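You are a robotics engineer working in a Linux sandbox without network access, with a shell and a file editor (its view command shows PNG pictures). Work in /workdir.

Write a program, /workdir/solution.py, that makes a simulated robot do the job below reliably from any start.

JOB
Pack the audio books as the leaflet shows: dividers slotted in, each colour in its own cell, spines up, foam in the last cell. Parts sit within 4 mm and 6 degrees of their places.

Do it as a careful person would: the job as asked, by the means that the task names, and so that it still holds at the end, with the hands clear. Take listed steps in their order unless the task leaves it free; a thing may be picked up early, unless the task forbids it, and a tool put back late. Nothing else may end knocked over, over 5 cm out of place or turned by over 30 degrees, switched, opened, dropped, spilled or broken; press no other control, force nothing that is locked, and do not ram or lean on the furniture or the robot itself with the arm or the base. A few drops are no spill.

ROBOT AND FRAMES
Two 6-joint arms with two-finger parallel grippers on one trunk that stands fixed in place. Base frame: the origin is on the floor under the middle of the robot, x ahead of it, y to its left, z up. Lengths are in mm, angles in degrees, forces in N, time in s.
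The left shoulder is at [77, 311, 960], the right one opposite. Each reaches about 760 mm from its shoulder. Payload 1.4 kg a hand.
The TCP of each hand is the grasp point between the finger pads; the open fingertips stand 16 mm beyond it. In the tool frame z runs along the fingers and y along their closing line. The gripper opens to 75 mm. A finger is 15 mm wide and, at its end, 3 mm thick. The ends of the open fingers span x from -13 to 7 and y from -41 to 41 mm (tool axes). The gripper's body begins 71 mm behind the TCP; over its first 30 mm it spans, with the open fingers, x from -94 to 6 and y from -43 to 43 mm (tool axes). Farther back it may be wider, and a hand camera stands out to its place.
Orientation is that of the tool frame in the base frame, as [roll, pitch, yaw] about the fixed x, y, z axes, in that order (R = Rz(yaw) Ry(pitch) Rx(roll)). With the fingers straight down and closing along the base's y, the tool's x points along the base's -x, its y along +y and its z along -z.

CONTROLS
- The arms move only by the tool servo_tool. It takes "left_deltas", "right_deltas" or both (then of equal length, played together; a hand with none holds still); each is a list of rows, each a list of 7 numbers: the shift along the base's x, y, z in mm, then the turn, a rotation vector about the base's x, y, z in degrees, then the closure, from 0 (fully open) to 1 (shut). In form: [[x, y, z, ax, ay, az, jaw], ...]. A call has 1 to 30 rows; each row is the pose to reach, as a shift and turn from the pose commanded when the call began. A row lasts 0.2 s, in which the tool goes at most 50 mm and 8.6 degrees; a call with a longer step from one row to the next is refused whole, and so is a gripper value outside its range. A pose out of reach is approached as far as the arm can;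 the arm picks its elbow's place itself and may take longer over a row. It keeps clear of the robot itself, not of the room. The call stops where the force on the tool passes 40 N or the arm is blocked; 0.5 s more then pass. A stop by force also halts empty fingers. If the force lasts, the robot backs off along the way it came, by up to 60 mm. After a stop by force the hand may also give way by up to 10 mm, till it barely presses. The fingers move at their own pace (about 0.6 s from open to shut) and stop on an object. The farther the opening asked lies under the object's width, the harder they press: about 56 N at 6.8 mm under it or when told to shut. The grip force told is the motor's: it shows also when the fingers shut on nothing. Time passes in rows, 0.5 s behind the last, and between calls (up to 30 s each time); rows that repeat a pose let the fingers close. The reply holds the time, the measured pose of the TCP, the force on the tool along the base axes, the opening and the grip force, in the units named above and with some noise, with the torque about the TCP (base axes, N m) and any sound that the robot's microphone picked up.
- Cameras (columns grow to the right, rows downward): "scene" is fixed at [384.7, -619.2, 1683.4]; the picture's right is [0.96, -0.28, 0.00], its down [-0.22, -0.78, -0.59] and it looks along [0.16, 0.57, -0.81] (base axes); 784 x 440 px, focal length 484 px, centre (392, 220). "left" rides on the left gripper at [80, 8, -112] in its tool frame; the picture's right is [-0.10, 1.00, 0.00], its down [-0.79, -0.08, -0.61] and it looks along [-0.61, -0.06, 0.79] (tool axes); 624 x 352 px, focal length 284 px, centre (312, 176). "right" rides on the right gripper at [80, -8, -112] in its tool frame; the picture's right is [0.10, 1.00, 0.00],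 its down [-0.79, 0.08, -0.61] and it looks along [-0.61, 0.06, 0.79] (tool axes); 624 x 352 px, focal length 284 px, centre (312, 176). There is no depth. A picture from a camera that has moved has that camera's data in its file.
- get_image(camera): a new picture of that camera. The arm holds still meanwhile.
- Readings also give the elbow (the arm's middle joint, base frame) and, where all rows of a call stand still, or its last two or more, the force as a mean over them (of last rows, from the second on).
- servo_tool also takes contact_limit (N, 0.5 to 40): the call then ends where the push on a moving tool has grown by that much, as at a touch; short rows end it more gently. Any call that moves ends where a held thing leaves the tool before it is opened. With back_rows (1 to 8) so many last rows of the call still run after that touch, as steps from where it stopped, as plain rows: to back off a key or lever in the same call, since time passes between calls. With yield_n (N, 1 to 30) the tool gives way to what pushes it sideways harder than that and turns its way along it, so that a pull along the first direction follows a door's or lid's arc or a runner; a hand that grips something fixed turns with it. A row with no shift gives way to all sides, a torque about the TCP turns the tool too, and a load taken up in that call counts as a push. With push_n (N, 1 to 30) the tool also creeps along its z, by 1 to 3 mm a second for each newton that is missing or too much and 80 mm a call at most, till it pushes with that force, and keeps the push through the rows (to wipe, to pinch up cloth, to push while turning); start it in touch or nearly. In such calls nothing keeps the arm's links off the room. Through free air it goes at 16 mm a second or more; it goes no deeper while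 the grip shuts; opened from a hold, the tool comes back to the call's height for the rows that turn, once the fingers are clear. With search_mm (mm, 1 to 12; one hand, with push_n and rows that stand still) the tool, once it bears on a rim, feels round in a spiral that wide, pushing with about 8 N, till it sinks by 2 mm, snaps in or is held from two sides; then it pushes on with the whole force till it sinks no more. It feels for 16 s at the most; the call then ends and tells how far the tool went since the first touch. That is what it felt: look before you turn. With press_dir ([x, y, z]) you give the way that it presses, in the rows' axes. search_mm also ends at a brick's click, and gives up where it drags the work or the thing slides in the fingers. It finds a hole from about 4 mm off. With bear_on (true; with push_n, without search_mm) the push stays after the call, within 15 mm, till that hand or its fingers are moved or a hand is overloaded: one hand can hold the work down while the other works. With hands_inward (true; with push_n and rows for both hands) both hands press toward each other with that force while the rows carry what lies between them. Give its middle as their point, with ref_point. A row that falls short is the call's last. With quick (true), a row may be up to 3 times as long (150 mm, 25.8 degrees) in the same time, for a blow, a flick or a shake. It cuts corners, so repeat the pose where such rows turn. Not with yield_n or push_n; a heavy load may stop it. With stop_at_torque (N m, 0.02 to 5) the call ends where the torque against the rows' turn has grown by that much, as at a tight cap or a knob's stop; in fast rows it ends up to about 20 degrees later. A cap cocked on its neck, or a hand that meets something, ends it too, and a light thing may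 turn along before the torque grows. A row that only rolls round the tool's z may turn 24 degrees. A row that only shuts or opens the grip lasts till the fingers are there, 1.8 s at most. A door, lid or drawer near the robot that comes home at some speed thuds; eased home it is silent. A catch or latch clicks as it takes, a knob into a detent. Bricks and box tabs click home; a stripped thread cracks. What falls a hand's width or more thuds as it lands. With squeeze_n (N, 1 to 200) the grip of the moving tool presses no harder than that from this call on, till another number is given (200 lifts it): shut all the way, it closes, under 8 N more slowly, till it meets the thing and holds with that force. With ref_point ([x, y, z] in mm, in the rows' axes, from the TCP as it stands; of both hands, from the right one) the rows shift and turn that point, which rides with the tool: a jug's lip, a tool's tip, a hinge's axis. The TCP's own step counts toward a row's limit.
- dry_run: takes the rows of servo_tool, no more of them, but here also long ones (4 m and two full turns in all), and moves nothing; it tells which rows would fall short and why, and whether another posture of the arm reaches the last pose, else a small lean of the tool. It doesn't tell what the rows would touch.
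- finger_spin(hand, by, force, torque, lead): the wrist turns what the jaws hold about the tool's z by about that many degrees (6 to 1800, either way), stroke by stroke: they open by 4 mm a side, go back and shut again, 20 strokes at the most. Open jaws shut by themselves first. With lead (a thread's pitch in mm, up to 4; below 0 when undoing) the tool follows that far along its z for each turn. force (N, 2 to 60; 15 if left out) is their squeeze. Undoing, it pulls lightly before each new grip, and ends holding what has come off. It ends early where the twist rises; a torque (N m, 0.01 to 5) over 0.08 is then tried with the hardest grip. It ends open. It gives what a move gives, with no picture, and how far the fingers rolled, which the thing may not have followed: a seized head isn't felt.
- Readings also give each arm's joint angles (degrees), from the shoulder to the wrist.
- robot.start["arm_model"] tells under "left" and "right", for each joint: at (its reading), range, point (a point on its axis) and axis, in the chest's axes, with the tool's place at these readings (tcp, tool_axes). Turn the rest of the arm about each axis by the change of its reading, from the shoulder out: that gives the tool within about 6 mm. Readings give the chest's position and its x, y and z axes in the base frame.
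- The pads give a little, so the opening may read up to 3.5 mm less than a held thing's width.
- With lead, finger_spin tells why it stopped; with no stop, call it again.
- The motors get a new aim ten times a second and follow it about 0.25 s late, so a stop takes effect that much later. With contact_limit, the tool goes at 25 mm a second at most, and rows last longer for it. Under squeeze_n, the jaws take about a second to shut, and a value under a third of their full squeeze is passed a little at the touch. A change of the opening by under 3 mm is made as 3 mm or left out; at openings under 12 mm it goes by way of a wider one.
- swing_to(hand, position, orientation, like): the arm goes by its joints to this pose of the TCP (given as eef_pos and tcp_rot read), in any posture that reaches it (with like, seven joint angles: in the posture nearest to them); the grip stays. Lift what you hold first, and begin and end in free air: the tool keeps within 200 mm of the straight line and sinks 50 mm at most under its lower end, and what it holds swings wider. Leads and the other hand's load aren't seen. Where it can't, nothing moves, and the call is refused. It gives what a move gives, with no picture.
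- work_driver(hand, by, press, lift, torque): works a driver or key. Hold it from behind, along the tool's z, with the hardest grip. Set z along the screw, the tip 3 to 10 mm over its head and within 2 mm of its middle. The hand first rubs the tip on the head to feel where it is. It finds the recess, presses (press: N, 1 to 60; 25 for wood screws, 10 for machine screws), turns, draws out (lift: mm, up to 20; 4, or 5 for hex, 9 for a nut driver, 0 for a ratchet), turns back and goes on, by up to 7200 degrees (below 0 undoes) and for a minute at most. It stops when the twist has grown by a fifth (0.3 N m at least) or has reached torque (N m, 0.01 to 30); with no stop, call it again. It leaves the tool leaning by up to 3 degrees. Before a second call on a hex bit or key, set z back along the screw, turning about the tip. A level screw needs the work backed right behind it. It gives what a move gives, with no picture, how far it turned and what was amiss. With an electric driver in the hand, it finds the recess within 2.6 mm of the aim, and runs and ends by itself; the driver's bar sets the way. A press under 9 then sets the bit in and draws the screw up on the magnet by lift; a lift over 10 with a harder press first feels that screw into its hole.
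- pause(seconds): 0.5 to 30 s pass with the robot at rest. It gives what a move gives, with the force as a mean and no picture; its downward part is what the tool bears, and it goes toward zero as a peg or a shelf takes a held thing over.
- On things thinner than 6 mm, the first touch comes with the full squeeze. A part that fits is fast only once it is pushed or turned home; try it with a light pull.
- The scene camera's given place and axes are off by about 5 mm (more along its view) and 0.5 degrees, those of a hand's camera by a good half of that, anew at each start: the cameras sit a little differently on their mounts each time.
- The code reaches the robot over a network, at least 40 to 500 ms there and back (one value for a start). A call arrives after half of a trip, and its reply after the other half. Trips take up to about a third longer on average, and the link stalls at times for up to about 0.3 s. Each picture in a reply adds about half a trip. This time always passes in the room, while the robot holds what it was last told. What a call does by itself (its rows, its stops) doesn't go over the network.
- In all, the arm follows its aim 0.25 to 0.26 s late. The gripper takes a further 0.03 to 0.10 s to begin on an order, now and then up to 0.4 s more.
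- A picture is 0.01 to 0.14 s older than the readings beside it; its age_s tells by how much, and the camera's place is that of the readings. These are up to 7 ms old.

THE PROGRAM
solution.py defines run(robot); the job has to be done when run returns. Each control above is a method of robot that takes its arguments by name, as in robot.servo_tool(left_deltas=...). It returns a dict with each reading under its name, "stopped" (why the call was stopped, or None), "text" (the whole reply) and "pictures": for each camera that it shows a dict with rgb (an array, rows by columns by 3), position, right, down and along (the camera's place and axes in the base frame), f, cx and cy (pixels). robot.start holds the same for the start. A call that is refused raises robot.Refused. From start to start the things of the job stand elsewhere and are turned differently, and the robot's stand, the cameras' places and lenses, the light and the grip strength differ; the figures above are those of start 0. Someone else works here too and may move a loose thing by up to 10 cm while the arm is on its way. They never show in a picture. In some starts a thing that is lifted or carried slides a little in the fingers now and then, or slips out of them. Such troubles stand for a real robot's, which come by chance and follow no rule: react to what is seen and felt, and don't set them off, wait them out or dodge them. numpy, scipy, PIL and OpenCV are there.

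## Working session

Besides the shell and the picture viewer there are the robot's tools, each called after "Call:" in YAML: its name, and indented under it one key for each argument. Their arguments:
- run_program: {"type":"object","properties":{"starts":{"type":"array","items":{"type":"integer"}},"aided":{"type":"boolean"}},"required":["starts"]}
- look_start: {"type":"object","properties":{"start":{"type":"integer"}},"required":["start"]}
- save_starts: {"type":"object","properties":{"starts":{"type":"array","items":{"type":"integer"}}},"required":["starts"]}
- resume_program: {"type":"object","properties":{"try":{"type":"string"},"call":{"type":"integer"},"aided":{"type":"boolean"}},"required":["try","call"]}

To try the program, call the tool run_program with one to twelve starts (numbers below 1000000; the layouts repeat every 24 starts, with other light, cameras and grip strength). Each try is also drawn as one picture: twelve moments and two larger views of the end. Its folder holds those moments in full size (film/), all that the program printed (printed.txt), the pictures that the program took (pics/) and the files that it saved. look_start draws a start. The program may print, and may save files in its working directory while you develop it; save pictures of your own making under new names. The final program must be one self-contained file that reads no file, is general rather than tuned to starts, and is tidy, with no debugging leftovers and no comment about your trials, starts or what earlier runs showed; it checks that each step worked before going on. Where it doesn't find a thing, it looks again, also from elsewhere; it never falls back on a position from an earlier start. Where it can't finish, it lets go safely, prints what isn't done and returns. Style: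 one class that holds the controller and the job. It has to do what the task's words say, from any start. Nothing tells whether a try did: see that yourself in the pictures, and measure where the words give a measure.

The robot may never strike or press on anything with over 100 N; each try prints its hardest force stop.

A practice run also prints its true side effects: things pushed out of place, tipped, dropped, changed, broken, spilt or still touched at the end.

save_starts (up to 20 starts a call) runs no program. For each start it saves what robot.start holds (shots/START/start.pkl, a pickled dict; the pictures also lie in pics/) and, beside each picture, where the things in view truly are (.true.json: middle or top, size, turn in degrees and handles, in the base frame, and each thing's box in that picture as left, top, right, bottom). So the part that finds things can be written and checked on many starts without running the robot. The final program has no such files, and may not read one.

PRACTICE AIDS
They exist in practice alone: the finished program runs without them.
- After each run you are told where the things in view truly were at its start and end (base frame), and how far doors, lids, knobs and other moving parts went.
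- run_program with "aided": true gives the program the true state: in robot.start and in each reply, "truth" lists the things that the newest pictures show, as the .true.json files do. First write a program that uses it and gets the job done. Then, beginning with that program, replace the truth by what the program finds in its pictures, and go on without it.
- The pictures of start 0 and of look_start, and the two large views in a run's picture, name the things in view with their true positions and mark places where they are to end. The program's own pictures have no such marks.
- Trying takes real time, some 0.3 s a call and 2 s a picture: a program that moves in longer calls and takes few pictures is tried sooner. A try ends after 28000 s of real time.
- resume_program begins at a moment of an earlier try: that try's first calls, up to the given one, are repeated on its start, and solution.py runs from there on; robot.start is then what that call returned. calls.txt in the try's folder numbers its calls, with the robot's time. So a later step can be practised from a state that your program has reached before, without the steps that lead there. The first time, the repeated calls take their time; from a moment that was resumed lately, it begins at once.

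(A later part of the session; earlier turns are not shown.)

```bash
cd /workdir; cat src/f_take.py
```

```text
    # ------------------------------------------------------------ taking parts

    def close(self, arm, squeeze=200):
        """Shuts the fingers and returns the width of what is between them."""
        self.set_jaws(arm, 0, squeeze_n=squeeze)
        arm.held = arm.width
        return arm.width

    def packing_slack(self, arm, part, grip):
        """The arm's slack on the way into the part's place with this grip."""
        way = self.way_in(part, arm)
        places = way.over, way.level[-1], self.goal(part, arm)
        return min(self.slack(arm, self.frame(self.box) @ place @ grip) for place in places)

    def top_grips(self, part, arm, leans=(0,), fits=((BITE, 19),)):
        """Grips over a part's top edge, each with its cost and whether it serves for packing the part."""
        size = SIZES[part.kind]
        ends = [(end * (size[0] / 2 - 12), tilt) for end in (-1, 1) for tilt in (5, 20, 35)]
        for along, tilt in (*SPOTS[part.kind], *ends):
            slack = -9
            if (along, tilt) in SPOTS[part.kind]:
                slack = self.packing_slack(arm, part, top_grip(size, along, tilt)[0])
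            for turn, lean, (bite, spare) in itertools.product((0, 180), leans, fits):
                serves = slack > -1 and bite > 10 and abs(lean) < (20 if part.kind == "foam" else STEEP)
                hand, opening = top_grip(size, along, tilt, lean, bite, spare)
                cost = tilt + 2 * abs(lean) + 5 * (BITE - bite) + 3 * (19 - spare)
                yield Record(arm=arm, turn=pose(turn=(0, 0, turn)), side=pose(), size=size, roll=0, lean=lean,
                             bite=bite, hand=hand, opening=opening, serves=serves, source=None,
                             cost=cost + (8 * max(7 - slack, 0) if serves else 150))

    @staticmethod
    def other_grips(part, arm):
        """Grips on a part that has fallen over. They leave room for the other hand to take it by its top."""
        alongs, fits = (0, -30, 30), ((16, 19), (9, 8))
        if part.kind in DIVIDERS:
            alongs, fits = (0, -30, 30, -55, 55), ((14, 19), (14, 8), (8, 8), (2, 19), (2, 8))
        for roll, along, tilt, turn in itertools.product((90, -90, 180), alongs, range(0, 41, 8), (0, 180)):
            side, size = rolled(part.kind, roll)
            for bite, spare in fits:
                hand, opening = top_grip(size, along, tilt, 0, bite, spare)
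                yield Record(arm=arm, turn=pose(turn=(0, 0, turn)), side=side, size=size, roll=roll, lean=0,
                             bite=bite, hand=hand, opening=opening, serves=False, source=None,
                             cost=280 + (2 + 4 * (bite < 8)) * tilt + abs(along) + 5 * (BITE - bite) - spare)

    def choose_grip(self, part):
        """The plainest grip on the part where it is. One that also serves for packing it is preferred."""
        place, options, best = self.frame(part), [], None
        leans = (12, 22, 30, 38, 50, 60) if part.kind in DIVIDERS else (12, 22, 30, 38)
        for arm in self.arms:
            options += self.top_grips(part, arm, (0, *leans, *np.negative(leans)),
                                      ((BITE, 19), (BITE, 8), (12, 8), (7, 8)))
            options += self.other_grips(part, arm)
        for option in options:
            option.style = option.arm.name, option.roll, np.sign(option.lean), option.bite
            option.cost += 20 * part.failed.count(option.style) ** 2
        for option in sorted(options, key=lambda option: option.cost):
            if best and option.cost >= best.cost:
                break
            arm, width, block_ = option.arm, option.size[1], place @ option.turn @ option.side
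            hand = block_ @ option.hand
            if hand[2, 2] > -0.4 or block_[2, 2] < 0.25:
                continue
            shape = hand_points(option.opening)
            room = self.room_for(apply(hand, shape), part)
            slack = self.slack(arm, hand) if room > 0 else 0
            if slack > 0:
                slack = min(slack, self.slack(arm, moved(hand, (0, 0, 90))) + 2)
                room = min(room, *(self.room_for(apply(self.over(part, option, up, option.turn), shape), part)
                                   for up in (20, 55)),
                           *(self.room_for(apply(hand, hand_points(gap)), part) + 1
                             for gap in np.arange(min(width, option.opening - 8), option.opening, 8)))
            option.cost += 8 * max(7 - slack, 0) + 10 * max(2.5 - room, 0)
            if (min(slack, room) > 0 and (not best or option.cost < best.cost)
                    and (not option.roll or self.plan_handover(part, arm, option.side @ option.hand, width))):
                best = option
        return best

    def take(self, part):
        """Picks a part up from where it stands or lies."""
        choice = self.choose_grip(part)
        if choice is None:
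            freed = self.drag(part) or self.make_room(part)
            self.lose(part)
            raise (Trouble if freed else Postponed)(f"the {part.name} can't be gripped where it is")
        arm, holder = choice.arm, part.parent
        self.reframe(part, choice.turn)
        self.stand_by(self.other(arm), part, self.ground(part))
        self.travel(arm, self.over(part, choice, 55), choice.opening)
        self.loosen(part, (0.5, 0.3, 0.1, 0.3, 0.1, 0.2) if holder else (2, 2, 1, 1, 0.5, 1))
        view = self.snap(arm.camera)
        if holder:
            self.check(view, holder)
        else:
            self.measure(view, self.standing())
        if part.match < 0.3:
            self.lose(part)
            raise Trouble(f"the {part.name} isn't where it was")
        lean = np.degrees(np.arcsin(self.frame(part)[2, 1]))
        if part.kind in DIVIDERS and abs(lean) < 11 and choice.opening > 20 and not choice.lean:
            # The fingers right a divider that leans in its slot: held slanting, it jams between the rails.
            self.reframe(part, pose((0, 0, 7), (-lean, 0, 0)) @ pose((0, 0, -7)))
        choice.source = self.frame(part)
        try:
            self.line_up(part, choice)
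            self.grip(part, choice)
            self.lift(part, holder)
        except Trouble:
            part.failed += [choice.style] * (not part.lost)
            self.lose(part)
            raise

    def lift(self, part, holder):
        """Lifts a gripped part. If the hand stays too low, the part is stuck in its holder, and is put back."""
        arm, start = part.parent, self.frame(part.parent)
        self.rise(arm)
        if part.kind in DIVIDERS and holder and self.headroom(arm, self.frame(arm)) > 18:
            self.glide(arm, [start])
            self.lose(holder)
            raise Trouble(f"the {part.name} is stuck in the {holder.name}")

    def drag(self, part):
        """Draws a part that lies flat to where there is more room, with the fingertips pressed on it.

        Returns whether there was such a place.
        """
        place, (_, thickness, height) = self.frame(part), SIZES[part.kind]
        if abs(place[2, 1]) < 0.9:
            return False
        top = apply(place, (0, np.sign(place[2, 1]) * thickness / 2, height / 2))
        arm, points = self.nearest_arm(top), apply(place, edge_points(part.shape, 8).point)
        x, y = top[:2] - arm.pivots[0, :2]
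        hands = [hand_pose(top + (0, 0, finger_drop(tilt)), np.degrees(np.arctan2(y, x)) + turn, tilt)
                 for tilt in range(0, 61, 10) for turn in (0, -30, 30, -60, 60)]
        hands = [hand for hand in hands if self.reaches(arm, moved(hand, (0, 0, 40)), 3)
                 and self.room_for(apply(hand, hand_points(8)), part) > 2]
        edge = min(points[:, 0].min(), *(self.ground(rack)[0] - RACK_HALF[0] for rack in self.racks))
        tight = min(self.room_for(points + (0, 0, 3), part), 0) - 1

        def merit(step):
            far = np.linalg.norm(top[:2] + step[:2] - arm.pivots[0, :2]) - 520
            return min(self.room_for(points + step + (0, 0, 30), part), 30) - max(far, 0) / 3 - np.linalg.norm(step) / 25

        def free(step):
            return (points[:, 0].min() + step[0] >= edge and self.room_for(points + step + (0, 0, 3), part) > tight
                    and self.room_for(apply(hands[0], hand_points(8)) + step, part) > 1
                    and self.reaches(arm, moved(hands[0], step), 3))

        steps = [step for angle in np.radians(np.arange(0, 360, 15)) if hands for step in itertools.takewhile(
            free, np.outer(np.arange(12, 190, 12), (np.cos(angle), np.sin(angle), 0)))]
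        step = max(steps, key=merit, default=np.zeros(3))
        if merit(step) < merit(np.zeros(3)) + 3:
            return False
        self.park(self.other(arm))
        self.travel(arm, moved(hands[0], (0, 0, 40)), 8)
        self.settle(arm, moved(hands[0], (0, 0, 15)), 4, 4)
        self.reset(part, None, moved(place, step), np.zeros(6))
        part.lost = True
        self.glide(arm, [moved(hands[0], (0, 0, -PRESS)), moved(hands[0], step - (0, 0, PRESS)),
                         moved(hands[0], step + (0, 0, 15))], pace=6)
        self.rise(arm)
        return True

    def make_room(self, part):
        """Sets aside a part of a later step that keeps the fingers from this one. Returns whether there was one."""
        points = apply(self.frame(part), edge_points(part.shape, 5).point)
        later = ("cassette", "foam") if part.kind in DIVIDERS else ("foam",)
        costs = {other: self.distance(points, other) for other in self.standing()
                 if other.kind in later and other is not part}
        neighbours = [other for other in costs if costs[other] < 30 and self.choose_grip(other)]
        for other in neighbours:
            other.lost = True
            choice = self.choose_grip(part)
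            other.lost = False
            costs[other] += choice.cost if choice else 1000
        if neighbours:
            self.persist(self.clear_away, min(neighbours, key=costs.get))
        return bool(neighbours)

    def clear_away(self, part):
        if part.lost:
            self.search(part)
        if part.parent not in self.arms:
            self.take(part)
        self.set_down(part)

    def over(self, part, choice, distance, turn=np.eye(4)):
        """The hand's pose at this distance before a grip. A steeply leaning hand comes along its fingers."""
        slant = np.radians(choice.lean) * (abs(choice.lean) > STEEP)
        way = distance * np.array([0, -np.sin(slant), np.cos(slant)])
        return self.frame(part) @ turn @ choice.side @ pose(way) @ choice.hand

    def line_up(self, part, choice):
        """Brings the open fingers exactly in front of a part that has just been measured."""
        across = np.clip((choice.opening - choice.size[1]) / 7, 0.7, 1.8)
        self.settle(choice.arm, self.over(part, choice, max(choice.bite, min(BITE, choice.size[2])) + 7), across, 3)

    def shortfall(self, part, choice):
        return (inverse(choice.side) @ self.relative(choice.arm, part) - choice.hand)[2, 3]

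    def grip(self, part, choice):
        """Takes the open fingers down around a part, and shuts them."""
        arm, width = choice.arm, choice.size[1]
        self.glide(arm, [self.over(part, choice, -4 * (choice.bite < 5))])
        if self.shortfall(part, choice) > 7:
            self.wiggle(arm, np.zeros(3), 3, 0, 8)
        if self.shortfall(part, choice) > 8:
            raise Trouble(f"the fingers don't get down to the {part.name}")
        if abs(choice.lean) > STEEP:
            # The fingers pinch the raised edge of a divider that has nearly fallen over, and right it as they rise.
            self.close(arm, 10)
            self.shift(arm, (0, 0, 40), pace=4)
            part.place = moved(part.place, (0, 0, 40))
        squeeze = 12 if part.kind == "foam" else 20 if choice.roll else 200
        if not 0.3 * width < self.close(arm, squeeze) < width + 3:
            raise Trouble(f"the fingers missed the {part.name}")
        self.attach(part, arm)
        part.grip = choice
        if choice.roll:
            return self.loosen(part, (1, 2, 2, 4, 2, 2), inverse(part.place)[:3, 3])
        hand = inverse(part.place)
        tilt = np.degrees(np.arctan2(hand[0, 2], np.hypot(hand[1, 2], hand[2, 2])))
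        spread = np.array([0.7, 0.25, 0.7, 0.3, 0.5, 0.2]) + abs(choice.lean) / 38 * np.array([3, 0.5, 6, 3, 3, 1])
        self.reset(part, arm, inverse(hand_pose(hand[:3, 3] * (1, 0, 1), 0, tilt)), spread, axes=[1, 3, 5])

    def plan_handover(self, part, giver, grip, width):
        """A grip for the other hand, and a pose in the air where it can take the part from this grip."""
        taker, own = self.other(giver), apply(grip, hand_points(width + 10))
        for choice in sorted(self.top_grips(part, taker), key=lambda option: option.cost):
            hands = [choice.turn @ pose((0, 0, up)) @ choice.hand for up in (0, 25, 90)]
            if part.kind in DIVIDERS and not choice.serves:
                break
            if min(gap_to_hand(apply(inverse(hand), own), choice.opening) for hand in hands) < 8:
                continue
            count = 3000
            places = poses(self.random.uniform((330, -130, 0), (520, 130, 0), (count, 3)),
                           Rotation.from_quat(self.random.normal(size=(count, 4))))
            points = np.vstack([apply(hand, np.vstack(hand_hulls(OPENING))) for hand in (grip, hands[0])]
                               + [corners(part.shape)])
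            places[:, 2, 3] = CRUISE + SLIDE - (places[:, 2, :3] @ points.T).min(1)
            wrists = [places @ hand @ (0, 0, -200, 1) for hand in (grip, hands[0])]
            apart = giver.side * (wrists[0][:, 1] - wrists[1][:, 1])
            lowest = np.minimum(*(wrist[:, 2] for wrist in wrists))
            facing = np.minimum(*(-(places @ hand)[:, 0, 0] + (places @ hand)[:, 0, 2] for hand in (grip, hands[0])))
            places = places[(apart > 150) & (lowest > CRUISE + 80) & (facing > 0)][:40]
            slacks = [min(self.slack(giver, place @ grip), self.slack(taker, place @ hands[0]),
                          self.slack(taker, place @ hands[2]) + 4) for place in places]
            if max(slacks, default=0) > 10:
                return choice, places[np.argmax(slacks)]
        return None

    def hand_over(self, part):
        """Passes a part to the other hand, which takes it by its top edge."""
        giver, taker = part.parent, self.other(part.parent)
        self.park(taker)
        self.measure_load(part, self.snap(giver.camera))
        plan = self.plan_handover(part, giver, self.relative(giver, part), giver.width)
        if plan is None:
            self.set_down(part)
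            raise Trouble(f"the {part.name} can't be passed to the other hand")
        choice, place = plan
        self.travel(giver, place @ self.relative(giver, part))
        self.reframe(part, choice.turn)
        try:
            self.travel(taker, self.over(part, choice, 90), choice.opening)
            self.loosen(giver, (3, 3, 3, 1, 1, 1))
            for height in (60, 40):
                self.glide(taker, [self.over(part, choice, height)], pace=10)
                self.measure_load(part, self.snap(giver.camera))
                if not self.measure_load(part, self.snap(taker.camera)) >= MATCH:
                    raise Trouble(f"the {taker.name} hand doesn't see the {part.name} in the other")
            self.line_up(part, choice)
            self.grip(part, choice)
        except Trouble:
            self.withdraw(taker, choice.opening)
            raise
        self.withdraw(giver, min(giver.width + 25, OPENING))

    def withdraw(self, arm, opening):
        """Opens a hand in the air, draws it back along its fingers and parks it."""
        self.set_jaws(arm, opening)
        self.shift(arm, -55 * self.frame(arm)[:3, 2])
        self.park(arm)

    def free_places(self, part):
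        """Where a held part may be put: between the rails of the racks' divider slots, or on the bare table."""
        arm, (length, width, _) = part.parent, part.grip.size
        lanes = [self.frame(rack) @ pose((x, side * 87, BOARD)) for rack, side in zip(self.racks, (1, -1))
                 for x in (-55, 0, 55) if width < 20 and abs(x) + length / 2 < 120]
        x, y, _ = self.ground(self.box)
        spots = np.array([(x + ahead, y + aside, -arm.side * yaw) for ahead in range(-60, 230, 10)
                          for aside in range(-170, 171, 10) for yaw in (0, 30, 60)])
        left, right = (self.ground(rack)[1] for rack in self.racks)
        gaps = np.min([clearance(spots, (length / 2, width / 2), self.ground(thing), footprint(thing.shape))
                       for thing in self.standing() if thing.parent is None], axis=0)
        costs = np.linalg.norm(spots[:, :2] - arm.pivots[0, :2], axis=1) - 6 * np.minimum(gaps, 32)
        costs += 3 * np.abs(spots[:, 2])
        free = (gaps > 20) & (right + RACK_HALF[1] < spots[:, 1]) & (spots[:, 1] < left - RACK_HALF[1])
        places = [pose((x, y, TABLE), (0, 0, yaw)) for x, y, yaw in spots[free][np.argsort(costs[free])]] + lanes
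        return [place @ inverse(part.grip.side) for place in places]

    def put_aside(self, part, opening):
        """Lowers a held part onto a free place, or else back to where it was, and opens the fingers this far."""
        arm, grip = part.parent, self.relative(part.parent, part)
        points = np.vstack([apply(grip, hand_points(opening)), edge_points(part.shape, 5).point])
        place = next((place for place in self.free_places(part)
                      if self.room_for(apply(place, points) + (0, 0, 5)) > 1
                      and min(self.slack(arm, moved(place @ grip, (0, 0, up))) for up in (0, 60)) > 6),
                     part.grip.source)
        if place is None:
            raise Trouble(f"there is no room to set the {part.name} down")
        holder = self.holder_under(place)
        place = inverse(self.frame(holder)) @ place
        self.stand_by(self.other(arm), visited=(self.frame(holder) @ place)[:3, 3])
        self.travel(arm, moved(self.frame(holder) @ place @ grip, (0, 0, 90)))
        view = self.snap(arm.camera)
        for each in (*self.racks, self.box):
            self.check(view, each)
        self.measure_load(part, view, slide=2.0)
        hand = self.frame(holder) @ place @ self.relative(arm, part)
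        self.settle(arm, moved(hand, (0, 0, 26)), 2, 4)
        self.glide(arm, [moved(hand, (0, 0, -2))], pace=4)
        self.reset(part, holder, place, (3, 2, 1, 1, 0.3, 1))
        self.set_jaws(arm, opening)

    def set_down(self, part):
        arm = part.parent
        self.put_aside(part, min(part.grip.size[1] + 20, OPENING))
        self.rise(arm)

    def regrip(self, part):
        """Rests a divider on its edge and shifts the fingers on it. It would fall over if it were let go."""
        arm = part.parent
        self.put_aside(part, 12)
        self.grip(part, min(self.top_grips(part, arm), key=lambda option: option.cost))
        self.rise(arm)

    def well_held(self, part):
        """Whether the grip on a part serves for packing it, as the part now sits between the fingers."""
        hand = self.relative(part.parent, part)
        bite = SIZES[part.kind][2] - apply(hand, hand_hulls(0)[0])[:, 2].min()
        return (part.grip.serves and bite > 7 and abs(hand[0, 2] - part.grip.hand[0, 2]) < 0.25
                and self.packing_slack(part.parent, part, hand) > -4)

    def fetch(self, part):
        """Gets a part into a hand, in a grip that serves for packing it."""
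        for _ in range(4):
            if part.parent not in self.arms:
                self.take(part)
            if self.well_held(part):
                return
            if part.grip.roll:
                self.hand_over(part)
            elif part.kind in DIVIDERS:
                self.regrip(part)
            else:
                self.set_down(part)
        raise Trouble(f"no grip on the {part.name} serves for packing it")
```

```bash
cd /workdir; cat src/d_move.py src/h_job.py
```

```text
    # ------------------------------------------------------------ moving

    PLAY = np.array([0.2, 0.86, 0.47, 0.36, 0.35, 0.28])  # how far a moving joint trails its command
    SAG = np.array([0, -0.14, 0, -0.1, 0, 0])
    JITTER = np.array([0.14, 0.3, 0.6, 0.54, 0.26, 0.26])  # smaller steps get only a part of the lead

    def send(self, arm, aims, pace=40.0, rest=1, **options):
        """Runs through commanded poses in straight lines and rests some rows. Returns False if one was out of reach."""
        rows, last = [], arm.command
        for aim in aims:
            step = offset(last, aim).reshape(2, 3)
            count = int(np.max(np.linalg.norm(step, axis=1) / (pace, min(6.5, pace / 2)))) + 1
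            rows += [moved(last, *step * k / count) for k in range(1, count + 1)]
            last = aim
        rows += [last] * rest
        for first in range(0, len(rows), 30):
            batch, before = rows[first:first + 30], arm.reading
            reply = self.robot.servo_tool(**self.deltas(arm, batch), **options)
            for each in self.arms:
                self.take_reading(each, reply)
            arm.command = batch[-1]
            if reply["stopped"]:
                arm.command, arm.trim = arm.reading, np.zeros(6)
            load = self.load(arm)
            if load and ("left the tool" in reply["text"] or arm.width < 0.4 * arm.held):
                self.lose(load)
                back = (before - arm.reading)[:2, 3]
                load.place[:2, 3] += back * min(1, OVERRUN / (np.linalg.norm(back) + 1))
                raise Trouble(f"the {load.name} slipped out of the fingers")
            if reply["stopped"]:
                raise Trouble(f"the {arm.name} hand ran into something")
            if "as far as" in reply["text"]:
                self.anchor(arm)
                return False
        return True

    def anchor(self, arm):
        """After a row that fell short, the commanded pose isn't known. This commands one just within reach."""
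        arm.command, arm.trim = moved(arm.reading, 6 * self.inward(arm, arm.reading)), np.zeros(6)
        turn = Rotation.from_matrix(arm.command[:3, :3]).as_euler("xyz", degrees=True)
        try:
            self.take_reading(arm, self.robot.swing_to(hand=arm.name, position=arm.command[:3, 3].tolist(),
                                                       orientation=turn.tolist(), like=arm.posture))
        except self.robot.Refused:
            arm.command = arm.reading

    @staticmethod
    def inward(arm, hand):
        """The level direction from a hand's pose to its shoulder."""
        way = (arm.pivots[0] - hand[:3, 3]) * (1, 1, 0)
        return way / np.linalg.norm(way)

    @staticmethod
    def deltas(arm, poses):
        closure = np.clip(1 - arm.opening / OPENING, 0, 1)
        rows = [[*offset(arm.command, each), closure] for each in poses]
        return {arm.name + "_deltas": np.round(rows, 3).tolist()}

    def drive(self, arm, aims, pace=40.0, rest=1):
        """Takes the hand through poses as they are read. Each joint is led by as much as it trails."""
        commands, last = [], arm.reading
        for aim in aims:
            rates = self.jacobian(arm, self.solve(arm, aim)[0])
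            steps = np.linalg.lstsq(rates, offset(last, aim), rcond=None)[0]
            lead = rates @ (self.SAG + self.PLAY * np.clip(steps / self.JITTER, -1, 1)) + arm.trim
            commands += [moved(each, lead[:3], lead[3:]) for each in (last, aim)]
            last = aim
        return self.send(arm, commands, pace, rest)

    def shift(self, arm, step, pace=8.0):
        self.drive(arm, [moved(arm.reading, step)], pace)

    def set_jaws(self, arm, opening, **options):
        arm.opening = opening
        self.send(arm, [arm.command], **options)

    def travel(self, arm, goal, opening=OPENING, askew=0.0):
        """Goes to a true pose: up to a safe height, across (turned askew, if asked), and down.

        An empty hand takes this opening.
        """
        if not self.load(arm):
            arm.opening = opening
        start, end, aims = self.frame(arm), self.as_read(arm, goal), []
        if np.abs(offset(start, goal) * (1, 1, 0, 2, 2, 2)).max() > 22:
            ends = [self.as_read(arm, self.lifted(arm, hand)) for hand in (start, goal)]
            first, last = (self.solve(arm, aim)[0] for aim in ends)
            shares = np.linspace(0, 1, 2 + int(np.abs(last - first).max() / 30))[1:-1]
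            for share in (0.1, 0.45, 0.8) if askew else shares:
                angles = first + share * (last - first)
                hand = self.true_pose(arm, angles, self.chain(arm, angles)[0], self.mean[arm.states])
                aims.append(self.as_read(arm, self.lifted(arm, moved(hand, turn=(0, 0, askew)))))
            low = [self.headroom(arm, hand) > 5 for hand in (start, goal)]
            aims = ends[:1] * int(low[0]) + aims + ends[1:] * int(low[1])
        for skipped in range(len(aims) + 1):
            arrived = self.drive(arm, aims[skipped:] + [end], rest=5)
            if arrived or self.headroom(arm, self.frame(arm)) > 20 + SLIDE * bool(self.load(arm)):
                break
        miss = offset(arm.reading, end)
        if np.abs(miss).max() > (45 if arrived else 25):
            raise Trouble(f"the {arm.name} hand can't go where it should")
        if arrived and np.abs(miss).max() > 7:
            arm.command = moved(arm.command, -miss[:3], -miss[3:])
            self.drive(arm, [end], rest=3)

    def headroom(self, arm, hand):
        """How far this pose has to be raised for the hand and its load to pass over everything."""
        points = [apply(hand, np.vstack(hand_hulls(arm.opening)))]
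        points += [apply(hand @ self.relative(part, arm), corners(part.shape)) - (0, 0, SLIDE)
                   for part in self.family(arm)[1:]]
        return CRUISE - np.vstack(points)[:, 2].min()

    def lifted(self, arm, hand):
        """This pose at the safe height or above, and as much nearer as the arm needs there."""
        return self.within_reach(arm, moved(hand, (0, 0, max(self.headroom(arm, hand), 0))), spare=2)

    def rise(self, arm, least=0.0):
        """Goes up to the safe height, and at least this far. It goes straight as far as the arm can."""
        hand = self.frame(arm)
        height = max(self.headroom(arm, hand) + 5, least)
        if height > 5:
            self.glide(arm, [self.within_reach(arm, moved(hand, (0, 0, up)), spare=0)
                             for up in (min(0.8 * height, 50), height)], pace=12)

    def settle(self, arm, goal, across, other, point=(0, 0, 0)):
        """Corrects the hand in free air till a point of it is near its place: across the fingers, and otherwise."""
        target, scatter, trim = self.as_read(arm, goal), np.repeat((1.5, 0.3), 3), arm.trim
        for leeway in np.linspace(1, 2, 12):
            miss = np.abs(apply(inverse(target) @ arm.reading, point) - point) / (other, across, other)
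            if max(miss.max(), np.abs(offset(arm.reading, target)[3:]).max() / 0.6) < leeway:
                return
            if not self.drive(arm, [target], pace=8):
                break
            step = offset(arm.reading, target)
            arm.trim = np.clip(arm.trim + 0.7 * step - 0.5 * np.clip(step, -scatter, scatter), -5 * scatter, 5 * scatter)
        if np.abs(offset(arm.reading, target)).max() > 6:
            arm.trim = trim
            raise Trouble(f"the {arm.name} hand doesn't get to its place")

    def glide(self, arm, goals, pace=5.0):
        """Goes through true poses. Returns by how much the hand stays over the last one."""
        correction = self.as_read(arm, goals[-1]) @ inverse(goals[-1])
        self.drive(arm, [correction @ goal for goal in goals], pace)
        return self.frame(arm)[2, 3] - goals[-1][2, 3]

    def push(self, arm, goal, tolerance=0.0, point=(0, 0, 0), tries=4, pace=5.0):
        """Goes to a pose against resistance: each try adds to the command what is still missing."""
        target = self.as_read(arm, goal)
        for _ in range(tries):
            step = offset(arm.reading, target)
            self.send(arm, [moved(arm.command, step[:3], step[3:])], pace)
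            if np.all(np.abs(apply(arm.reading, point) - apply(target, point)) < tolerance):
                break

    def wiggle(self, arm, point, shift, turn, sink):
        """Circles and turns about a point of the hand, wider and wider, while bearing down."""
        centre, aims = apply(arm.reading, point), []
        for k in range(1, 15):
            size, angle = min(k / 10, (14 - k) / 2, 1), k * 2 * np.pi / 5
            step = (size * shift * np.cos(angle), size * shift * np.sin(angle), -sink * min(k / 3, 1))
            swivel = (0, 0, size * turn * np.sin(k * np.pi / 2))
            aims.append(pose(centre + step, swivel) @ pose(-centre) @ arm.reading)
        self.drive(arm, aims)

    def can_run(self, arm, goals):
        """Asks the robot whether the hand can pass through these true poses."""
        correction = arm.reading @ inverse(self.frame(arm))
        reply = self.robot.dry_run(**self.deltas(arm, [correction @ goal for goal in goals]))
        return "short" not in reply["text"]

    def distance(self, points, thing):
        """About how near these points come to a thing."""
        local = apply(inverse(self.frame(thing)), points)[:, None]
        return np.maximum(thing.shape[:, 0] - local, local - thing.shape[:, 1]).max(2).min(initial=np.inf)

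    def room_for(self, points, ignored=None):
        """The least distance from these points to the table and to all things but one."""
        low = points[points[:, 2] < CRUISE + 30]
        return min(points[:, 2].min() - TABLE,
                   *(self.distance(low, thing) for thing in self.standing() if thing is not ignored))

    def other(self, arm):
        return self.arms[arm is self.arms[0]]

    def nearest_arm(self, point):
        return min(self.arms, key=lambda arm: (bool(self.load(arm)), np.linalg.norm(arm.pivots[0, :2] - point[:2])))

    def within_reach(self, arm, hand, spare=6):
        """This pose in the air, drawn as much nearer as the arm needs, and lower where it is high up."""
        for _ in range(20):
            if self.joint_slack(arm, hand) > spare:
                break
            hand = moved(hand, 10 * self.inward(arm, hand) - (0, 0, 4 * (self.headroom(arm, hand) < -30)))
        return hand

    def look_from(self, arm, hand):
        self.travel(arm, self.within_reach(arm, hand))
        return self.snap(arm.camera)

    def look_at(self, arm, point, turn=0.0, distance=300.0):
        """A picture of a place, with the hand turned aside from the arm's direction."""
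        x, y = point[:2] - arm.pivots[0, :2]
        tilt = np.clip((np.hypot(x, y) - 430) / 8, 0, 35) + abs(turn) / 5
        hand = hand_pose((*point[:2], TABLE + 25), np.degrees(np.arctan2(y, x)) + turn, tilt)
        hand = hand @ pose((0.42 * distance - 80, 0, 112 - 0.91 * distance))
        return self.look_from(arm, moved(hand, (0, 0, max(self.headroom(arm, hand) + 20, 0))))

    def stand_by(self, arm, part=None, visited=None):
        """Takes a hand beside the box, from where its camera sees a face of the part that the other one packs.

        It is parked instead if the other hand is too near that post, or is about to visit a point too near it.
        """
        spot = part.spot * (1, 0.6) if part else (0, 0)
        azimuth = -arm.side * (48 if part and part.kind == "comb" else 88)
        post = pose((*apply(self.frame(self.box), (*spot, 0))[:2], TABLE), (0, 0, azimuth))
        post = self.within_reach(arm, post @ hand_pose((-228, 0, 235), 0, 32))
        busy = [self.frame(self.other(arm))[1, 3]] + ([] if visited is None else [visited[1]])
        if min(arm.side * (post[1, 3] - np.array(busy))) < 175:
            self.park(arm)
        elif np.abs(offset(self.frame(arm), post)).max() > 25:
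            self.travel(arm, post)

    def park(self, arm):
        place = hand_pose((270, arm.side * 440, 1000))
        if np.abs(offset(self.frame(arm), place)).max() > 25:
            self.travel(arm, place)

    def back_off(self):
        """Takes both hands straight up, out of whatever they are in."""
        for arm in self.arms:
            if self.load(arm) is self.box is not None:
                self.lose(self.box)
            if arm.opening == 0 and not self.load(arm):
                self.set_jaws(arm, min(max(arm.width, arm.held) + 16, OPENING))
            self.rise(arm)

    def persist(self, step, *arguments, tries=4):
        """Runs a step, and after trouble backs off and runs it again."""
        for attempt in range(1, tries + 1):
            try:
                if attempt > 1:
                    self.back_off()
                return step(*arguments)
            except (Trouble, self.robot.Refused) as trouble:
                if attempt == tries or isinstance(trouble, Postponed):
                    raise Trouble(str(trouble)) from None
                print("Trying again:", trouble)


    # ------------------------------------------------------------ the job

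    def stages(self):
        """Gives each part its place in the box, and returns the leaflet's steps as lists of parts."""
        comb = [part for part in self.parts if part.kind == "comb"]
        crosses = sorted((part for part in self.parts if part.kind == "cross"), key=lambda part: -self.ground(part)[1])
        for part, y in zip(comb + crosses, (0, PITCH, 0, -PITCH)):
            part.cell = part.spot = np.array([0, y])
        contents = []
        for row, x in ((BACK_ROW, 58), (FRONT_ROW, -58)):
            for colour, y in zip(row, PITCH * np.array([1.5, 0.5, -0.5, -1.5])):
                for part in self.parts:
                    if part.colour == colour:
                        part.cell = part.spot = -self.label_side * np.array([x, y])
                        contents.append(part)
        return comb, crosses, contents[:-1], contents[-1:]

    def mates(self, part):
        """The other cassette of the same colour, if it is in its place."""
        return [other for other in self.parts if other is not part and other.colour == part.colour
                and other.kind == "cassette" and self.sits(other)]

    def choose_spot(self, part):
        """The first cassette of a pair is set against one side of its cell, to leave room for the second."""
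        plan = self.label_side * np.array([10.3, -5, -5]) * (part.kind == "cassette")
        for mate in self.mates(part):
            plan = np.sign(part.cell[1] - self.relative(mate, self.box)[1, 3]) * np.array([8.5, 1.7, -1.5])
        part.spot, part.lanes = part.cell + (0, plan[0]), plan[1:]

    def pack(self, part):
        """Takes a part from wherever it is to its place, and checks that it sits there."""
        self.empty_hands(keep=part)
        self.bring_box(leeway=(30, 35, 10))
        self.choose_spot(part)
        if part.lost:
            self.search(part)
        if self.sits(part):
            return
        self.fetch(part)
        arm = part.parent
        self.put_in(part)
        self.let_go(part)
        if not (part.lost or self.sits(part)):
            self.press(part, arm)
        if not self.sits(part):
            self.lose(part)
            raise Trouble(f"the {part.name} doesn't sit in its place")

    def pack_stage(self, parts):
        """Packs these parts. One that fails waits for the others; what is in its cell is then looked at again."""
        for _ in range(4):
            for part in sorted(parts, key=lambda part: not part.lost):
                try:
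                    if not self.sits(part):
                        self.persist(self.pack, part, tries=10 if part.kind in DIVIDERS else 4)
                except Trouble as trouble:
                    print("Left for later:", trouble)
                    if part.parent in self.arms:
                        for mate in self.mates(part):
                            self.lose(mate)
                    self.persist(self.clear_hands)
        if not all(map(self.sits, parts)):
            raise Trouble("a step of the leaflet can't be finished")

    def check_contents(self):
        """Looks at the packed box from two sides. What isn't seen in its place is lost."""
        self.find_holders()
        parts = [part for part in self.parts if part.kind not in DIVIDERS]
        matches = np.zeros(len(parts))
        for arm in self.arms:
            self.park(self.other(arm))
            view = self.look_at(arm, self.ground(self.box), distance=270)
            self.check(view, self.box)
            for number, part in enumerate(parts):
                self.loosen(part, (0.5, 0.5, 2, 1, 1, 0.2))
                matches[number] = np.fmax(matches[number], self.fit(view, [part]))
        for part, match in zip(parts, matches):
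            if match < 0.3 or not self.sits(part):
                self.lose(part)

    def empty_hands(self, keep=None):
        for arm in self.arms:
            if self.load(arm) not in (None, keep):
                self.find_holders()
                self.set_down(self.load(arm))

    def clear_hands(self):
        self.back_off()
        self.empty_hands()

    def run(self):
        try:
            self.persist(self.survey)
            self.persist(self.read_label, tries=6)
            stages = self.stages()
            for parts in stages:
                self.pack_stage(parts)
            self.persist(self.check_contents)
            for parts in stages:
                self.pack_stage(parts)
        except Trouble as trouble:
            print("Stopping:", trouble)
        try:
            self.persist(self.clear_hands)
            for arm in self.arms:
                self.persist(self.park, arm)
        except Trouble as trouble:
            print("The hands aren't clear:", trouble)
        missing = [part.name for part in self.parts if not self.sits(part)]
        if missing or not self.parts:
            print("Not packed:", ", ".join(missing) or "everything")
        else:
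            print("The box is packed.")


def run(robot):
    Packer(robot).run()
```

```bash
cd /workdir; cat src/a_head.py
```

```text
"""Packs the audio book box as its leaflet shows.

The box is slid between the two racks, where both hands reach it. The comb and
the cross dividers are slotted in, the cassettes go into their cells by colour
and the foam block goes in last.

All things are modelled as sets of cuboids, whose edges are fitted to the
pictures. One Kalman filter holds the poses of the things together with the
errors of the arms and cameras. Lengths are in mm, angles in degrees.
"""
import itertools

import cv2
import numpy as np
from scipy.optimize import linear_sum_assignment
from scipy.spatial import ConvexHull
from scipy.spatial.transform import Rotation

TABLE = 740.0
BOX_HALF = (124.2, 90.3)
RIM, FLOOR, WALL, LINER, GROOVE, PITCH = 57.0, 9.0, 5.8, 4.2, 5.0, 41.0
RACK_HALF = (135.0, 125.0)
BOARD = 6.0
PLINTH = (165.0, 858.0)  # the front and the top of the robot's body, with a margin
SIZES = {"cassette": (109.0, 17.0, 70.0), "foam": (108.0, 34.0, 68.0),
         "comb": (167.0, 3.0, 48.0), "cross": (235.0, 3.0, 48.0)}

# The leaflet's rows, from left to right as seen from the label.
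BACK_ROW = ("red", "yellow", "blue", "white")
FRONT_ROW = ("green", "orange", "purple", "foam")
SHADES = {"red": (170, 35, 35), "yellow": (205, 170, 30), "blue": (35, 75, 170),
          "white": (200, 200, 195), "green": (30, 120, 60), "orange": (215, 105, 30),
          "purple": (95, 45, 145)}
# Shade, brightness against the picture's light parts, and the leeway of both, where not as for a coloured cassette.
LOOKS = {"box": ((170, 125, 75), -0.6, 0.2, 0.8), "foam": ((50, 52, 57), -1.3, 0.16, 0.5),
         "comb": ((110, 109, 108), -0.6, 0.15, 0.9), "cross": ((110, 109, 108), -0.6, 0.15, 0.9),
         "white": (SHADES["white"], 0.1, 0.16, 0.5)}

DIVIDERS = ("comb", "cross")

# Where along a part the fingers take it, and the hand's tilt. More tilt reaches farther.
SPOTS = {"comb": ((-62, 8), (-62, 15), (-62, 25), (-62, 32)),
         "cross": ((-68, 8), (-68, 15), (-72, 22), (-78, 30), (-80, 38))}
SPOTS["cassette"] = SPOTS["foam"] = ((0, 5), (-5, 12), (-12, 18), (-20, 24), (-28, 29), (-34, 33),
                                     (-38, 38), (-40, 42))

OPENING = 75.0
MATCH = 0.38  # the share of a thing's edges that a picture has to show
BITE = 18.0  # how far the fingertips reach down a part
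STEEP = 45  # fingers that lean more than this against a part can't shut on its faces at once
CRUISE = TABLE + 98  # the lowest point of a hand on the way
SLIDE = 18.0  # a load is carried this much higher, as it may slide down between the fingers
OVERRUN = 55.0  # how far a travelling hand goes on after its load has dropped
PRESS = 18.0  # how far a hand is aimed below a thing that it drags; the soft arm makes some newtons of that
CUBE = np.array(list(itertools.product((-1.0, 1.0), repeat=3)))
STANDING = np.array([1, 1, 0.02, 0.005, 0.005, 0.3])  # how a thing on the table can shift


class Record:
    """A bundle of named values."""

    def __init__(self, **values):
        self.__dict__.update(values)


class Trouble(Exception):
    """A step that could not be done."""


class Postponed(Trouble):
    """A step that is not worth trying again before something else has been done."""


# ---------------------------------------------------------------- geometry

def pose(shift=(0, 0, 0), turn=(0, 0, 0)):
    """A 4x4 transform from a shift and a rotation vector."""
    matrix = np.eye(4)
    matrix[:3, :3] = cv2.Rodrigues(np.radians(np.asarray(turn, float)))[0]
    matrix[:3, 3] = shift
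    return matrix


def poses(shifts, turns):
    matrices = np.tile(np.eye(4), (len(shifts), 1, 1))
    matrices[:, :3, :3], matrices[:, :3, 3] = turns.as_matrix(), shifts
    return matrices


def twist(matrix):
    """The shift and the rotation vector of a transform."""
    return np.r_[matrix[:3, 3], Rotation.from_matrix(matrix[:3, :3]).as_rotvec(degrees=True)]


def inverse(matrix):
    result = np.eye(4)
    result[:3, :3] = matrix[:3, :3].T
    result[:3, 3] = -result[:3, :3] @ matrix[:3, 3]
    return result


def apply(matrix, points):
    return np.asarray(points, float) @ matrix[:3, :3].T + matrix[:3, 3]


def offset(start, end):
    """Shift and turn from one pose to another, both along the base axes."""
    step = end @ inverse(start)
    return np.r_[end[:3, 3] - start[:3, 3], twist(step)[3:]]


def moved(matrix, shift=(0, 0, 0), turn=(0, 0, 0)):
    """A pose shifted and turned about its own origin, along the base axes."""
    result = pose(turn=turn) @ matrix
    result[:3, 3] = matrix[:3, 3] + shift
    return result


def heading(matrix):
    return np.degrees(np.arctan2(matrix[1, 0], matrix[0, 0]))


def wrapped(angle, period=360.0):
    return (angle + period / 2) % period - period / 2


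def hand_pose(position, azimuth=0.0, tilt=0.0):
    """Fingers down, then tilted towards the azimuth, in which the hand's camera looks."""
    return pose(position, (0, 0, azimuth)) @ pose(turn=(0, 180 - tilt, 0))


# ---------------------------------------------------------------- shapes
# A shape is an array of cuboids (lowest and highest corner). Its origin is the
# middle of its underside, x runs along it and z is up.

def block(x, y, z):
    return np.sort(np.array([x, y, z], float)).T


def box_shape():
    length, width = BOX_HALF
    inner_x, inner_y, gap = length - WALL, width - WALL, GROOVE / 2
    stops = np.r_[LINER - inner_y, [k * PITCH + side * gap for k in (-1, 0, 1) for side in (-1, 1)],
                  inner_y - LINER].reshape(-1, 2)
    blocks = [block((-length, length), (-width, width), (0, FLOOR))]
    for side in (-1, 1):
        blocks.append(block((-length, length), (side * inner_y, side * width), (0, RIM)))
        blocks.append(block((side * inner_x, side * length), (-width, width), (0, RIM)))
        blocks += [block((end * gap, end * (inner_x - LINER)),
                         (side * (inner_y - LINER), side * inner_y), (FLOOR, RIM)) for end in (-1, 1)]
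        blocks += [block((side * (inner_x - LINER), side * inner_x), span, (FLOOR, RIM))
                   for span in stops]
    return np.array(blocks)


def part_shape(kind):
    length, thickness, height = SIZES[kind]
    across = (-thickness / 2, thickness / 2)
    if kind not in ("comb", "cross"):
        return np.array([block((-length / 2, length / 2), across, (0, height))])
    slots = (-PITCH, 0, PITCH) if kind == "comb" else (0,)
    stops = np.r_[-length / 2, [slot + side * GROOVE / 2 for slot in slots for side in (-1, 1)],
                  length / 2].reshape(-1, 2)
    back = (0, height / 2) if kind == "comb" else (height / 2, height)
    return np.array([block((-length / 2, length / 2), across, back)]
                    + [block(span, across, (0, height)) for span in stops])


def rack_slots(side):
    """Where the cassettes and the dividers stand on a rack; side is +1 for the left one."""
    cassettes = [(x, side * y) for y in (-100, -60, -20, 20) for x in (-66, 66)]
    del cassettes[1]
    return cassettes, [(0, side * 67), (0, side * 107)]


def rack_shape(side):
    blocks = [block((-RACK_HALF[0], RACK_HALF[0]), (-RACK_HALF[1], RACK_HALF[1]), (0, BOARD))]
    for slots, half, gap in zip(rack_slots(side), (50, 100), (9.5, 2.5)):
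        blocks += [block((x - half, x + half), (y + k * gap, y + k * (gap + 3)), (BOARD, BOARD + 14))
                   for x, y in slots for k in (-1, 1)]
    return np.array(blocks)


def finger_drop(tilt):
    """How far the lowest corner of a fingertip is below the TCP at this tilt."""
    return 16 * np.cos(np.radians(tilt)) + 7 * np.sin(np.radians(tilt))


def top_grip(size, along, tilt, lean=0.0, bite=BITE, spare=19.0):
    """The hand's pose in a block's frame, and its opening, for a grip over the block's top.

    A hand that leans to one side turns the block as it closes.
    """
    _, thickness, height = size
    half, cos, sin = thickness / 2, np.cos(np.radians(lean)), abs(np.sin(np.radians(lean)))
    tips = half * (cos - sin) - bite
    far, near = half * (cos + sin), (tips * sin - half) / cos
    middle = (along, np.sign(lean) * (far + near) / 2, tips + finger_drop(tilt))
    return (pose((0, 0, height - half), (lean, 0, 0)) @ hand_pose(middle, 0, tilt),
            min(far - near + spare, OPENING))


def rolled(kind, roll):
    """A part as a block that stands on one of its long sides: its frame in the part's, and its size."""
    length, thickness, height = SIZES[kind]
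    size = (length, height, thickness) if roll % 180 else SIZES[kind]
    return pose((0, 0, height / 2), (roll, 0, 0)) @ pose((0, 0, -size[2] / 2)), size


def hand_hulls(opening):
    """Corner points of the two fingers, the gripper's body and the camera, in the tool frame."""
    finger = np.array([(7, 0, 16), (-13, 0, 16), (7, 3, 16), (-13, 3, 16), (7, 0, -71),
                       (-94, 0, -71), (-94, 25, -71), (7, 25, -60), (7, 25, -90)], float)
    return ([(finger + (0, opening / 2, 0)) * (1, side, 1) for side in (-1, 1)]
            + [CUBE * (51, 46, 21) + (-44, 0, -89), CUBE * (50, 18, 16) + (50, 0, -116)])


def hand_points(opening):
    """Points all over the hand, in the tool frame."""
    return np.vstack([np.linspace(hull[a], hull[b], 9) for hull in hand_hulls(opening)
                      for a, b in itertools.combinations(range(len(hull)), 2)])


def gap_to_hand(points, opening):
    """About how far points, given in a hand's frame, stay from that hand."""
    planes = [ConvexHull(hull).equations for hull in hand_hulls(opening)]
    return min((points @ each[:, :3].T + each[:, 3]).max(1).min() for each in planes)


def corners(shape):
    low, high = shape[:, 0].min(0), shape[:, 1].max(0)
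    return np.array(list(itertools.product(*zip(low, high))))


def footprint(shape):
    return corners(shape)[-1, :2]


def clearance(first, first_half, second, second_half):
    """The gap between rectangles given by (x, y, heading) and half sizes; below 0 they overlap."""
    first, second = np.asarray(first, float), np.asarray(second, float)
    between = (second[..., 0] - first[..., 0]) + 1j * (second[..., 1] - first[..., 1])
    turn = np.radians(second[..., 2] - first[..., 2])
    cos, sin, gaps = np.abs(np.cos(turn)), np.abs(np.sin(turn)), []
    for place, own, other in ((first, first_half, second_half), (second, second_half, first_half)):
        local = between * np.exp(-1j * np.radians(place[..., 2]))
        gaps += [np.abs(local.real) - own[0] - cos * other[0] - sin * other[1],
                 np.abs(local.imag) - own[1] - sin * other[0] - cos * other[1]]
    return np.max(gaps, axis=0)


def edge_points(shape, spacing):
    """Points on the cuboids' edges, with direction, edge number and the two face normals."""
    rows = []
    for low, high in shape:
        for axis, ends in itertools.product(range(3), itertools.product((0, 1), repeat=2)):
            count = max(1, int((high[axis] - low[axis]) / spacing))
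            points, normals = np.empty((count, 3)), np.zeros(3)
            points[:, axis] = low[axis] + (np.arange(count) + 0.5) / count * (high[axis] - low[axis])
            for other, end in zip(np.delete(np.arange(3), axis), ends):
                points[:, other] = (low, high)[end][other]
                normals[other] = 2 * end - 1
            rows.append(np.c_[points, np.tile(np.r_[np.eye(3)[axis], normals, len(rows)], (count, 1))])
    rows = np.vstack(rows)
    return Record(point=rows[:, :3], along=rows[:, 3:6], normals=rows[:, 6:9],
                  edge=rows[:, 9].astype(int))


def face_points(size, spacing):
    """Points on the faces of a block around the origin, each with its share of the area along the normal."""
    counts, rows = np.ceil(size / spacing).astype(int), []
    for axis, side in itertools.product(range(3), (-1, 1)):
        lines = [(np.arange(count) + 0.5) / count - 0.5 for count in counts]
        lines[axis] = [side / 2]
        area = side * np.eye(3)[axis] * np.prod(np.delete(size / counts, axis))
        rows += [np.r_[size * point, area] for point in itertools.product(*lines)]
    return Record(point=np.array(rows)[:, :3], area=np.array(rows)[:, 3:])


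def cast(origin, directions, solids):
    """Depth, solid and face axis that each ray meets first; solids are (pose, shape) pairs."""
    depth = np.full(len(directions), np.inf)
    solid, face = np.full((2, len(directions)), -1)
    for number, (matrix, shape) in enumerate(solids):
        start = apply(inverse(matrix), origin)
        local = directions @ matrix[:3, :3]
        slope = 1 / np.where(np.abs(local) < 1e-9, 1e-9, local)
        bounds = (corners(shape)[[0, -1], None] - start) * slope
        rays = np.flatnonzero(bounds.min(0).max(1) < bounds.max(0).min(1))
        low, high = ((shape[:, k] - start) * slope[rays, None] for k in (0, 1))
        entry = np.minimum(low, high)
        near, far = entry.max(2), np.maximum(low, high).min(2)
        near = np.where((near < far) & (near > 0), near, np.inf)
        first = (np.arange(len(rays)), near.argmin(1))
        closer = near[first] < depth[rays]
        rays = rays[closer]
        depth[rays], solid[rays], face[rays] = near[first][closer], number, entry[first].argmax(1)[closer]
    return depth, solid, face


# ---------------------------------------------------------------- pictures

def camera_pose(picture):
    matrix = np.eye(4)
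    axes = np.transpose([picture["right"], picture["down"], picture["along"]])
    matrix[:3, :3], matrix[:3, 3] = Rotation.from_matrix(axes).as_matrix(), picture["position"]
    return matrix


def prepared(view):
    """Adds to a view what the edge fits work on: log colours with the hue stressed, and edge maps."""
    log = np.log(view.rgb + 20)
    view.features = np.ascontiguousarray(2 * log - 1.4 * log.mean(2, keepdims=True))
    view.coarse, view.fine = edge_maps(view.features, view.hidden)
    return view


def hue(rgb):
    """Red over green and green over blue, as logarithms."""
    return -np.diff(np.log(np.asarray(rgb, np.float32) + 12), axis=-1)


def project(view, points):
    """Pixels of points that are given in the camera's frame."""
    return view.focal * points[..., :2] / np.maximum(points[..., 2:], 1.0) + view.centre


def look_up(maps, pixels, layer=0):
    """Values of a stack of maps at the nearest pixels; zero outside the picture."""
    _, height, width = maps.shape
    column, row = np.rint(pixels[..., 0]).astype(np.int32), np.rint(pixels[..., 1]).astype(np.int32)
    inside = (column >= 0) & (column < width) & (row >= 0) & (row < height)
    return maps.take((layer * height + row) * width + column, mode="clip") * inside


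def blurred(image, sigma):
    return cv2.GaussianBlur(image, (0, 0), sigma)


def edge_maps(features, hidden):
    """How much each pixel looks like an edge, for twelve directions, coarse and fine."""
    smooth = blurred(features, 0.8)
    gx, gy = cv2.Sobel(smooth, -1, 1, 0) / 8, cv2.Sobel(smooth, -1, 0, 1) / 8
    xx, xy, yy = (np.einsum("ijk,ijk->ij", a, b) for a, b in ((gx, gx), (gx, gy), (gy, gy)))
    power = [np.sqrt(np.abs(c * c * xx + 2 * c * s * xy + s * s * yy)) for c, s in
             ((np.float32(np.cos(a)), np.float32(np.sin(a))) for a in np.arange(12) * np.pi / 12)]
    coarse, fine = [], []
    for k in range(12):
        edge = np.tanh(np.maximum(power[k] - 1.5 * power[k - 6], 0) / 0.06)
        clutter = 0.7 * blurred(edge, 6)
        coarse.append(1.6 * (blurred(edge, 2) - clutter) * ~hidden)
        fine.append((blurred(edge, 0.7) - clutter) * ~hidden)
    return np.array(coarse), np.array(fine)


def direction_layer(normals):
    return np.rint(np.arctan2(normals[:, 1], normals[:, 0]) * 12 / np.pi).astype(np.int32) % 12


def nearest_edges(features, pixels, normals, reach):
    """Distance along each normal to the likeliest edge, and how clear that edge is."""
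    steps = np.arange(-2 * reach - 1, 2 * reach + 1.1, 0.5)
    tangents = normals @ [[0, -1], [1, 0]]
    profile = 0
    for slide in (-1.5, -0.5, 0.5, 1.5):
        grid = ((pixels + slide * tangents)[:, None] + steps[:, None] * normals[:, None])
        profile = profile + cv2.remap(features, grid.astype(np.float32), None, cv2.INTER_CUBIC,
                                      borderMode=cv2.BORDER_REPLICATE) / 4
    contrast = np.linalg.norm(profile[:, 4:] - profile[:, :-4], axis=2)
    before, peak, after = contrast[:, :-2], contrast[:, 1:-1], contrast[:, 2:]
    steps = steps[3:-3]
    merit = ((peak >= before) & (peak > after)) * np.tanh(peak / 0.4) * np.exp(-0.5 * (steps / reach) ** 2)
    best = (np.arange(len(merit)), merit.argmax(1))
    before, peak, after, found = before[best], peak[best], after[best], merit[best] > 0
    shift = steps[best[1]] + 0.25 * (before - after) / np.minimum(before - 2 * peak + after, -1e-6)
    return np.where(found, shift, 0), found * np.tanh(peak / 0.2) ** 2
```

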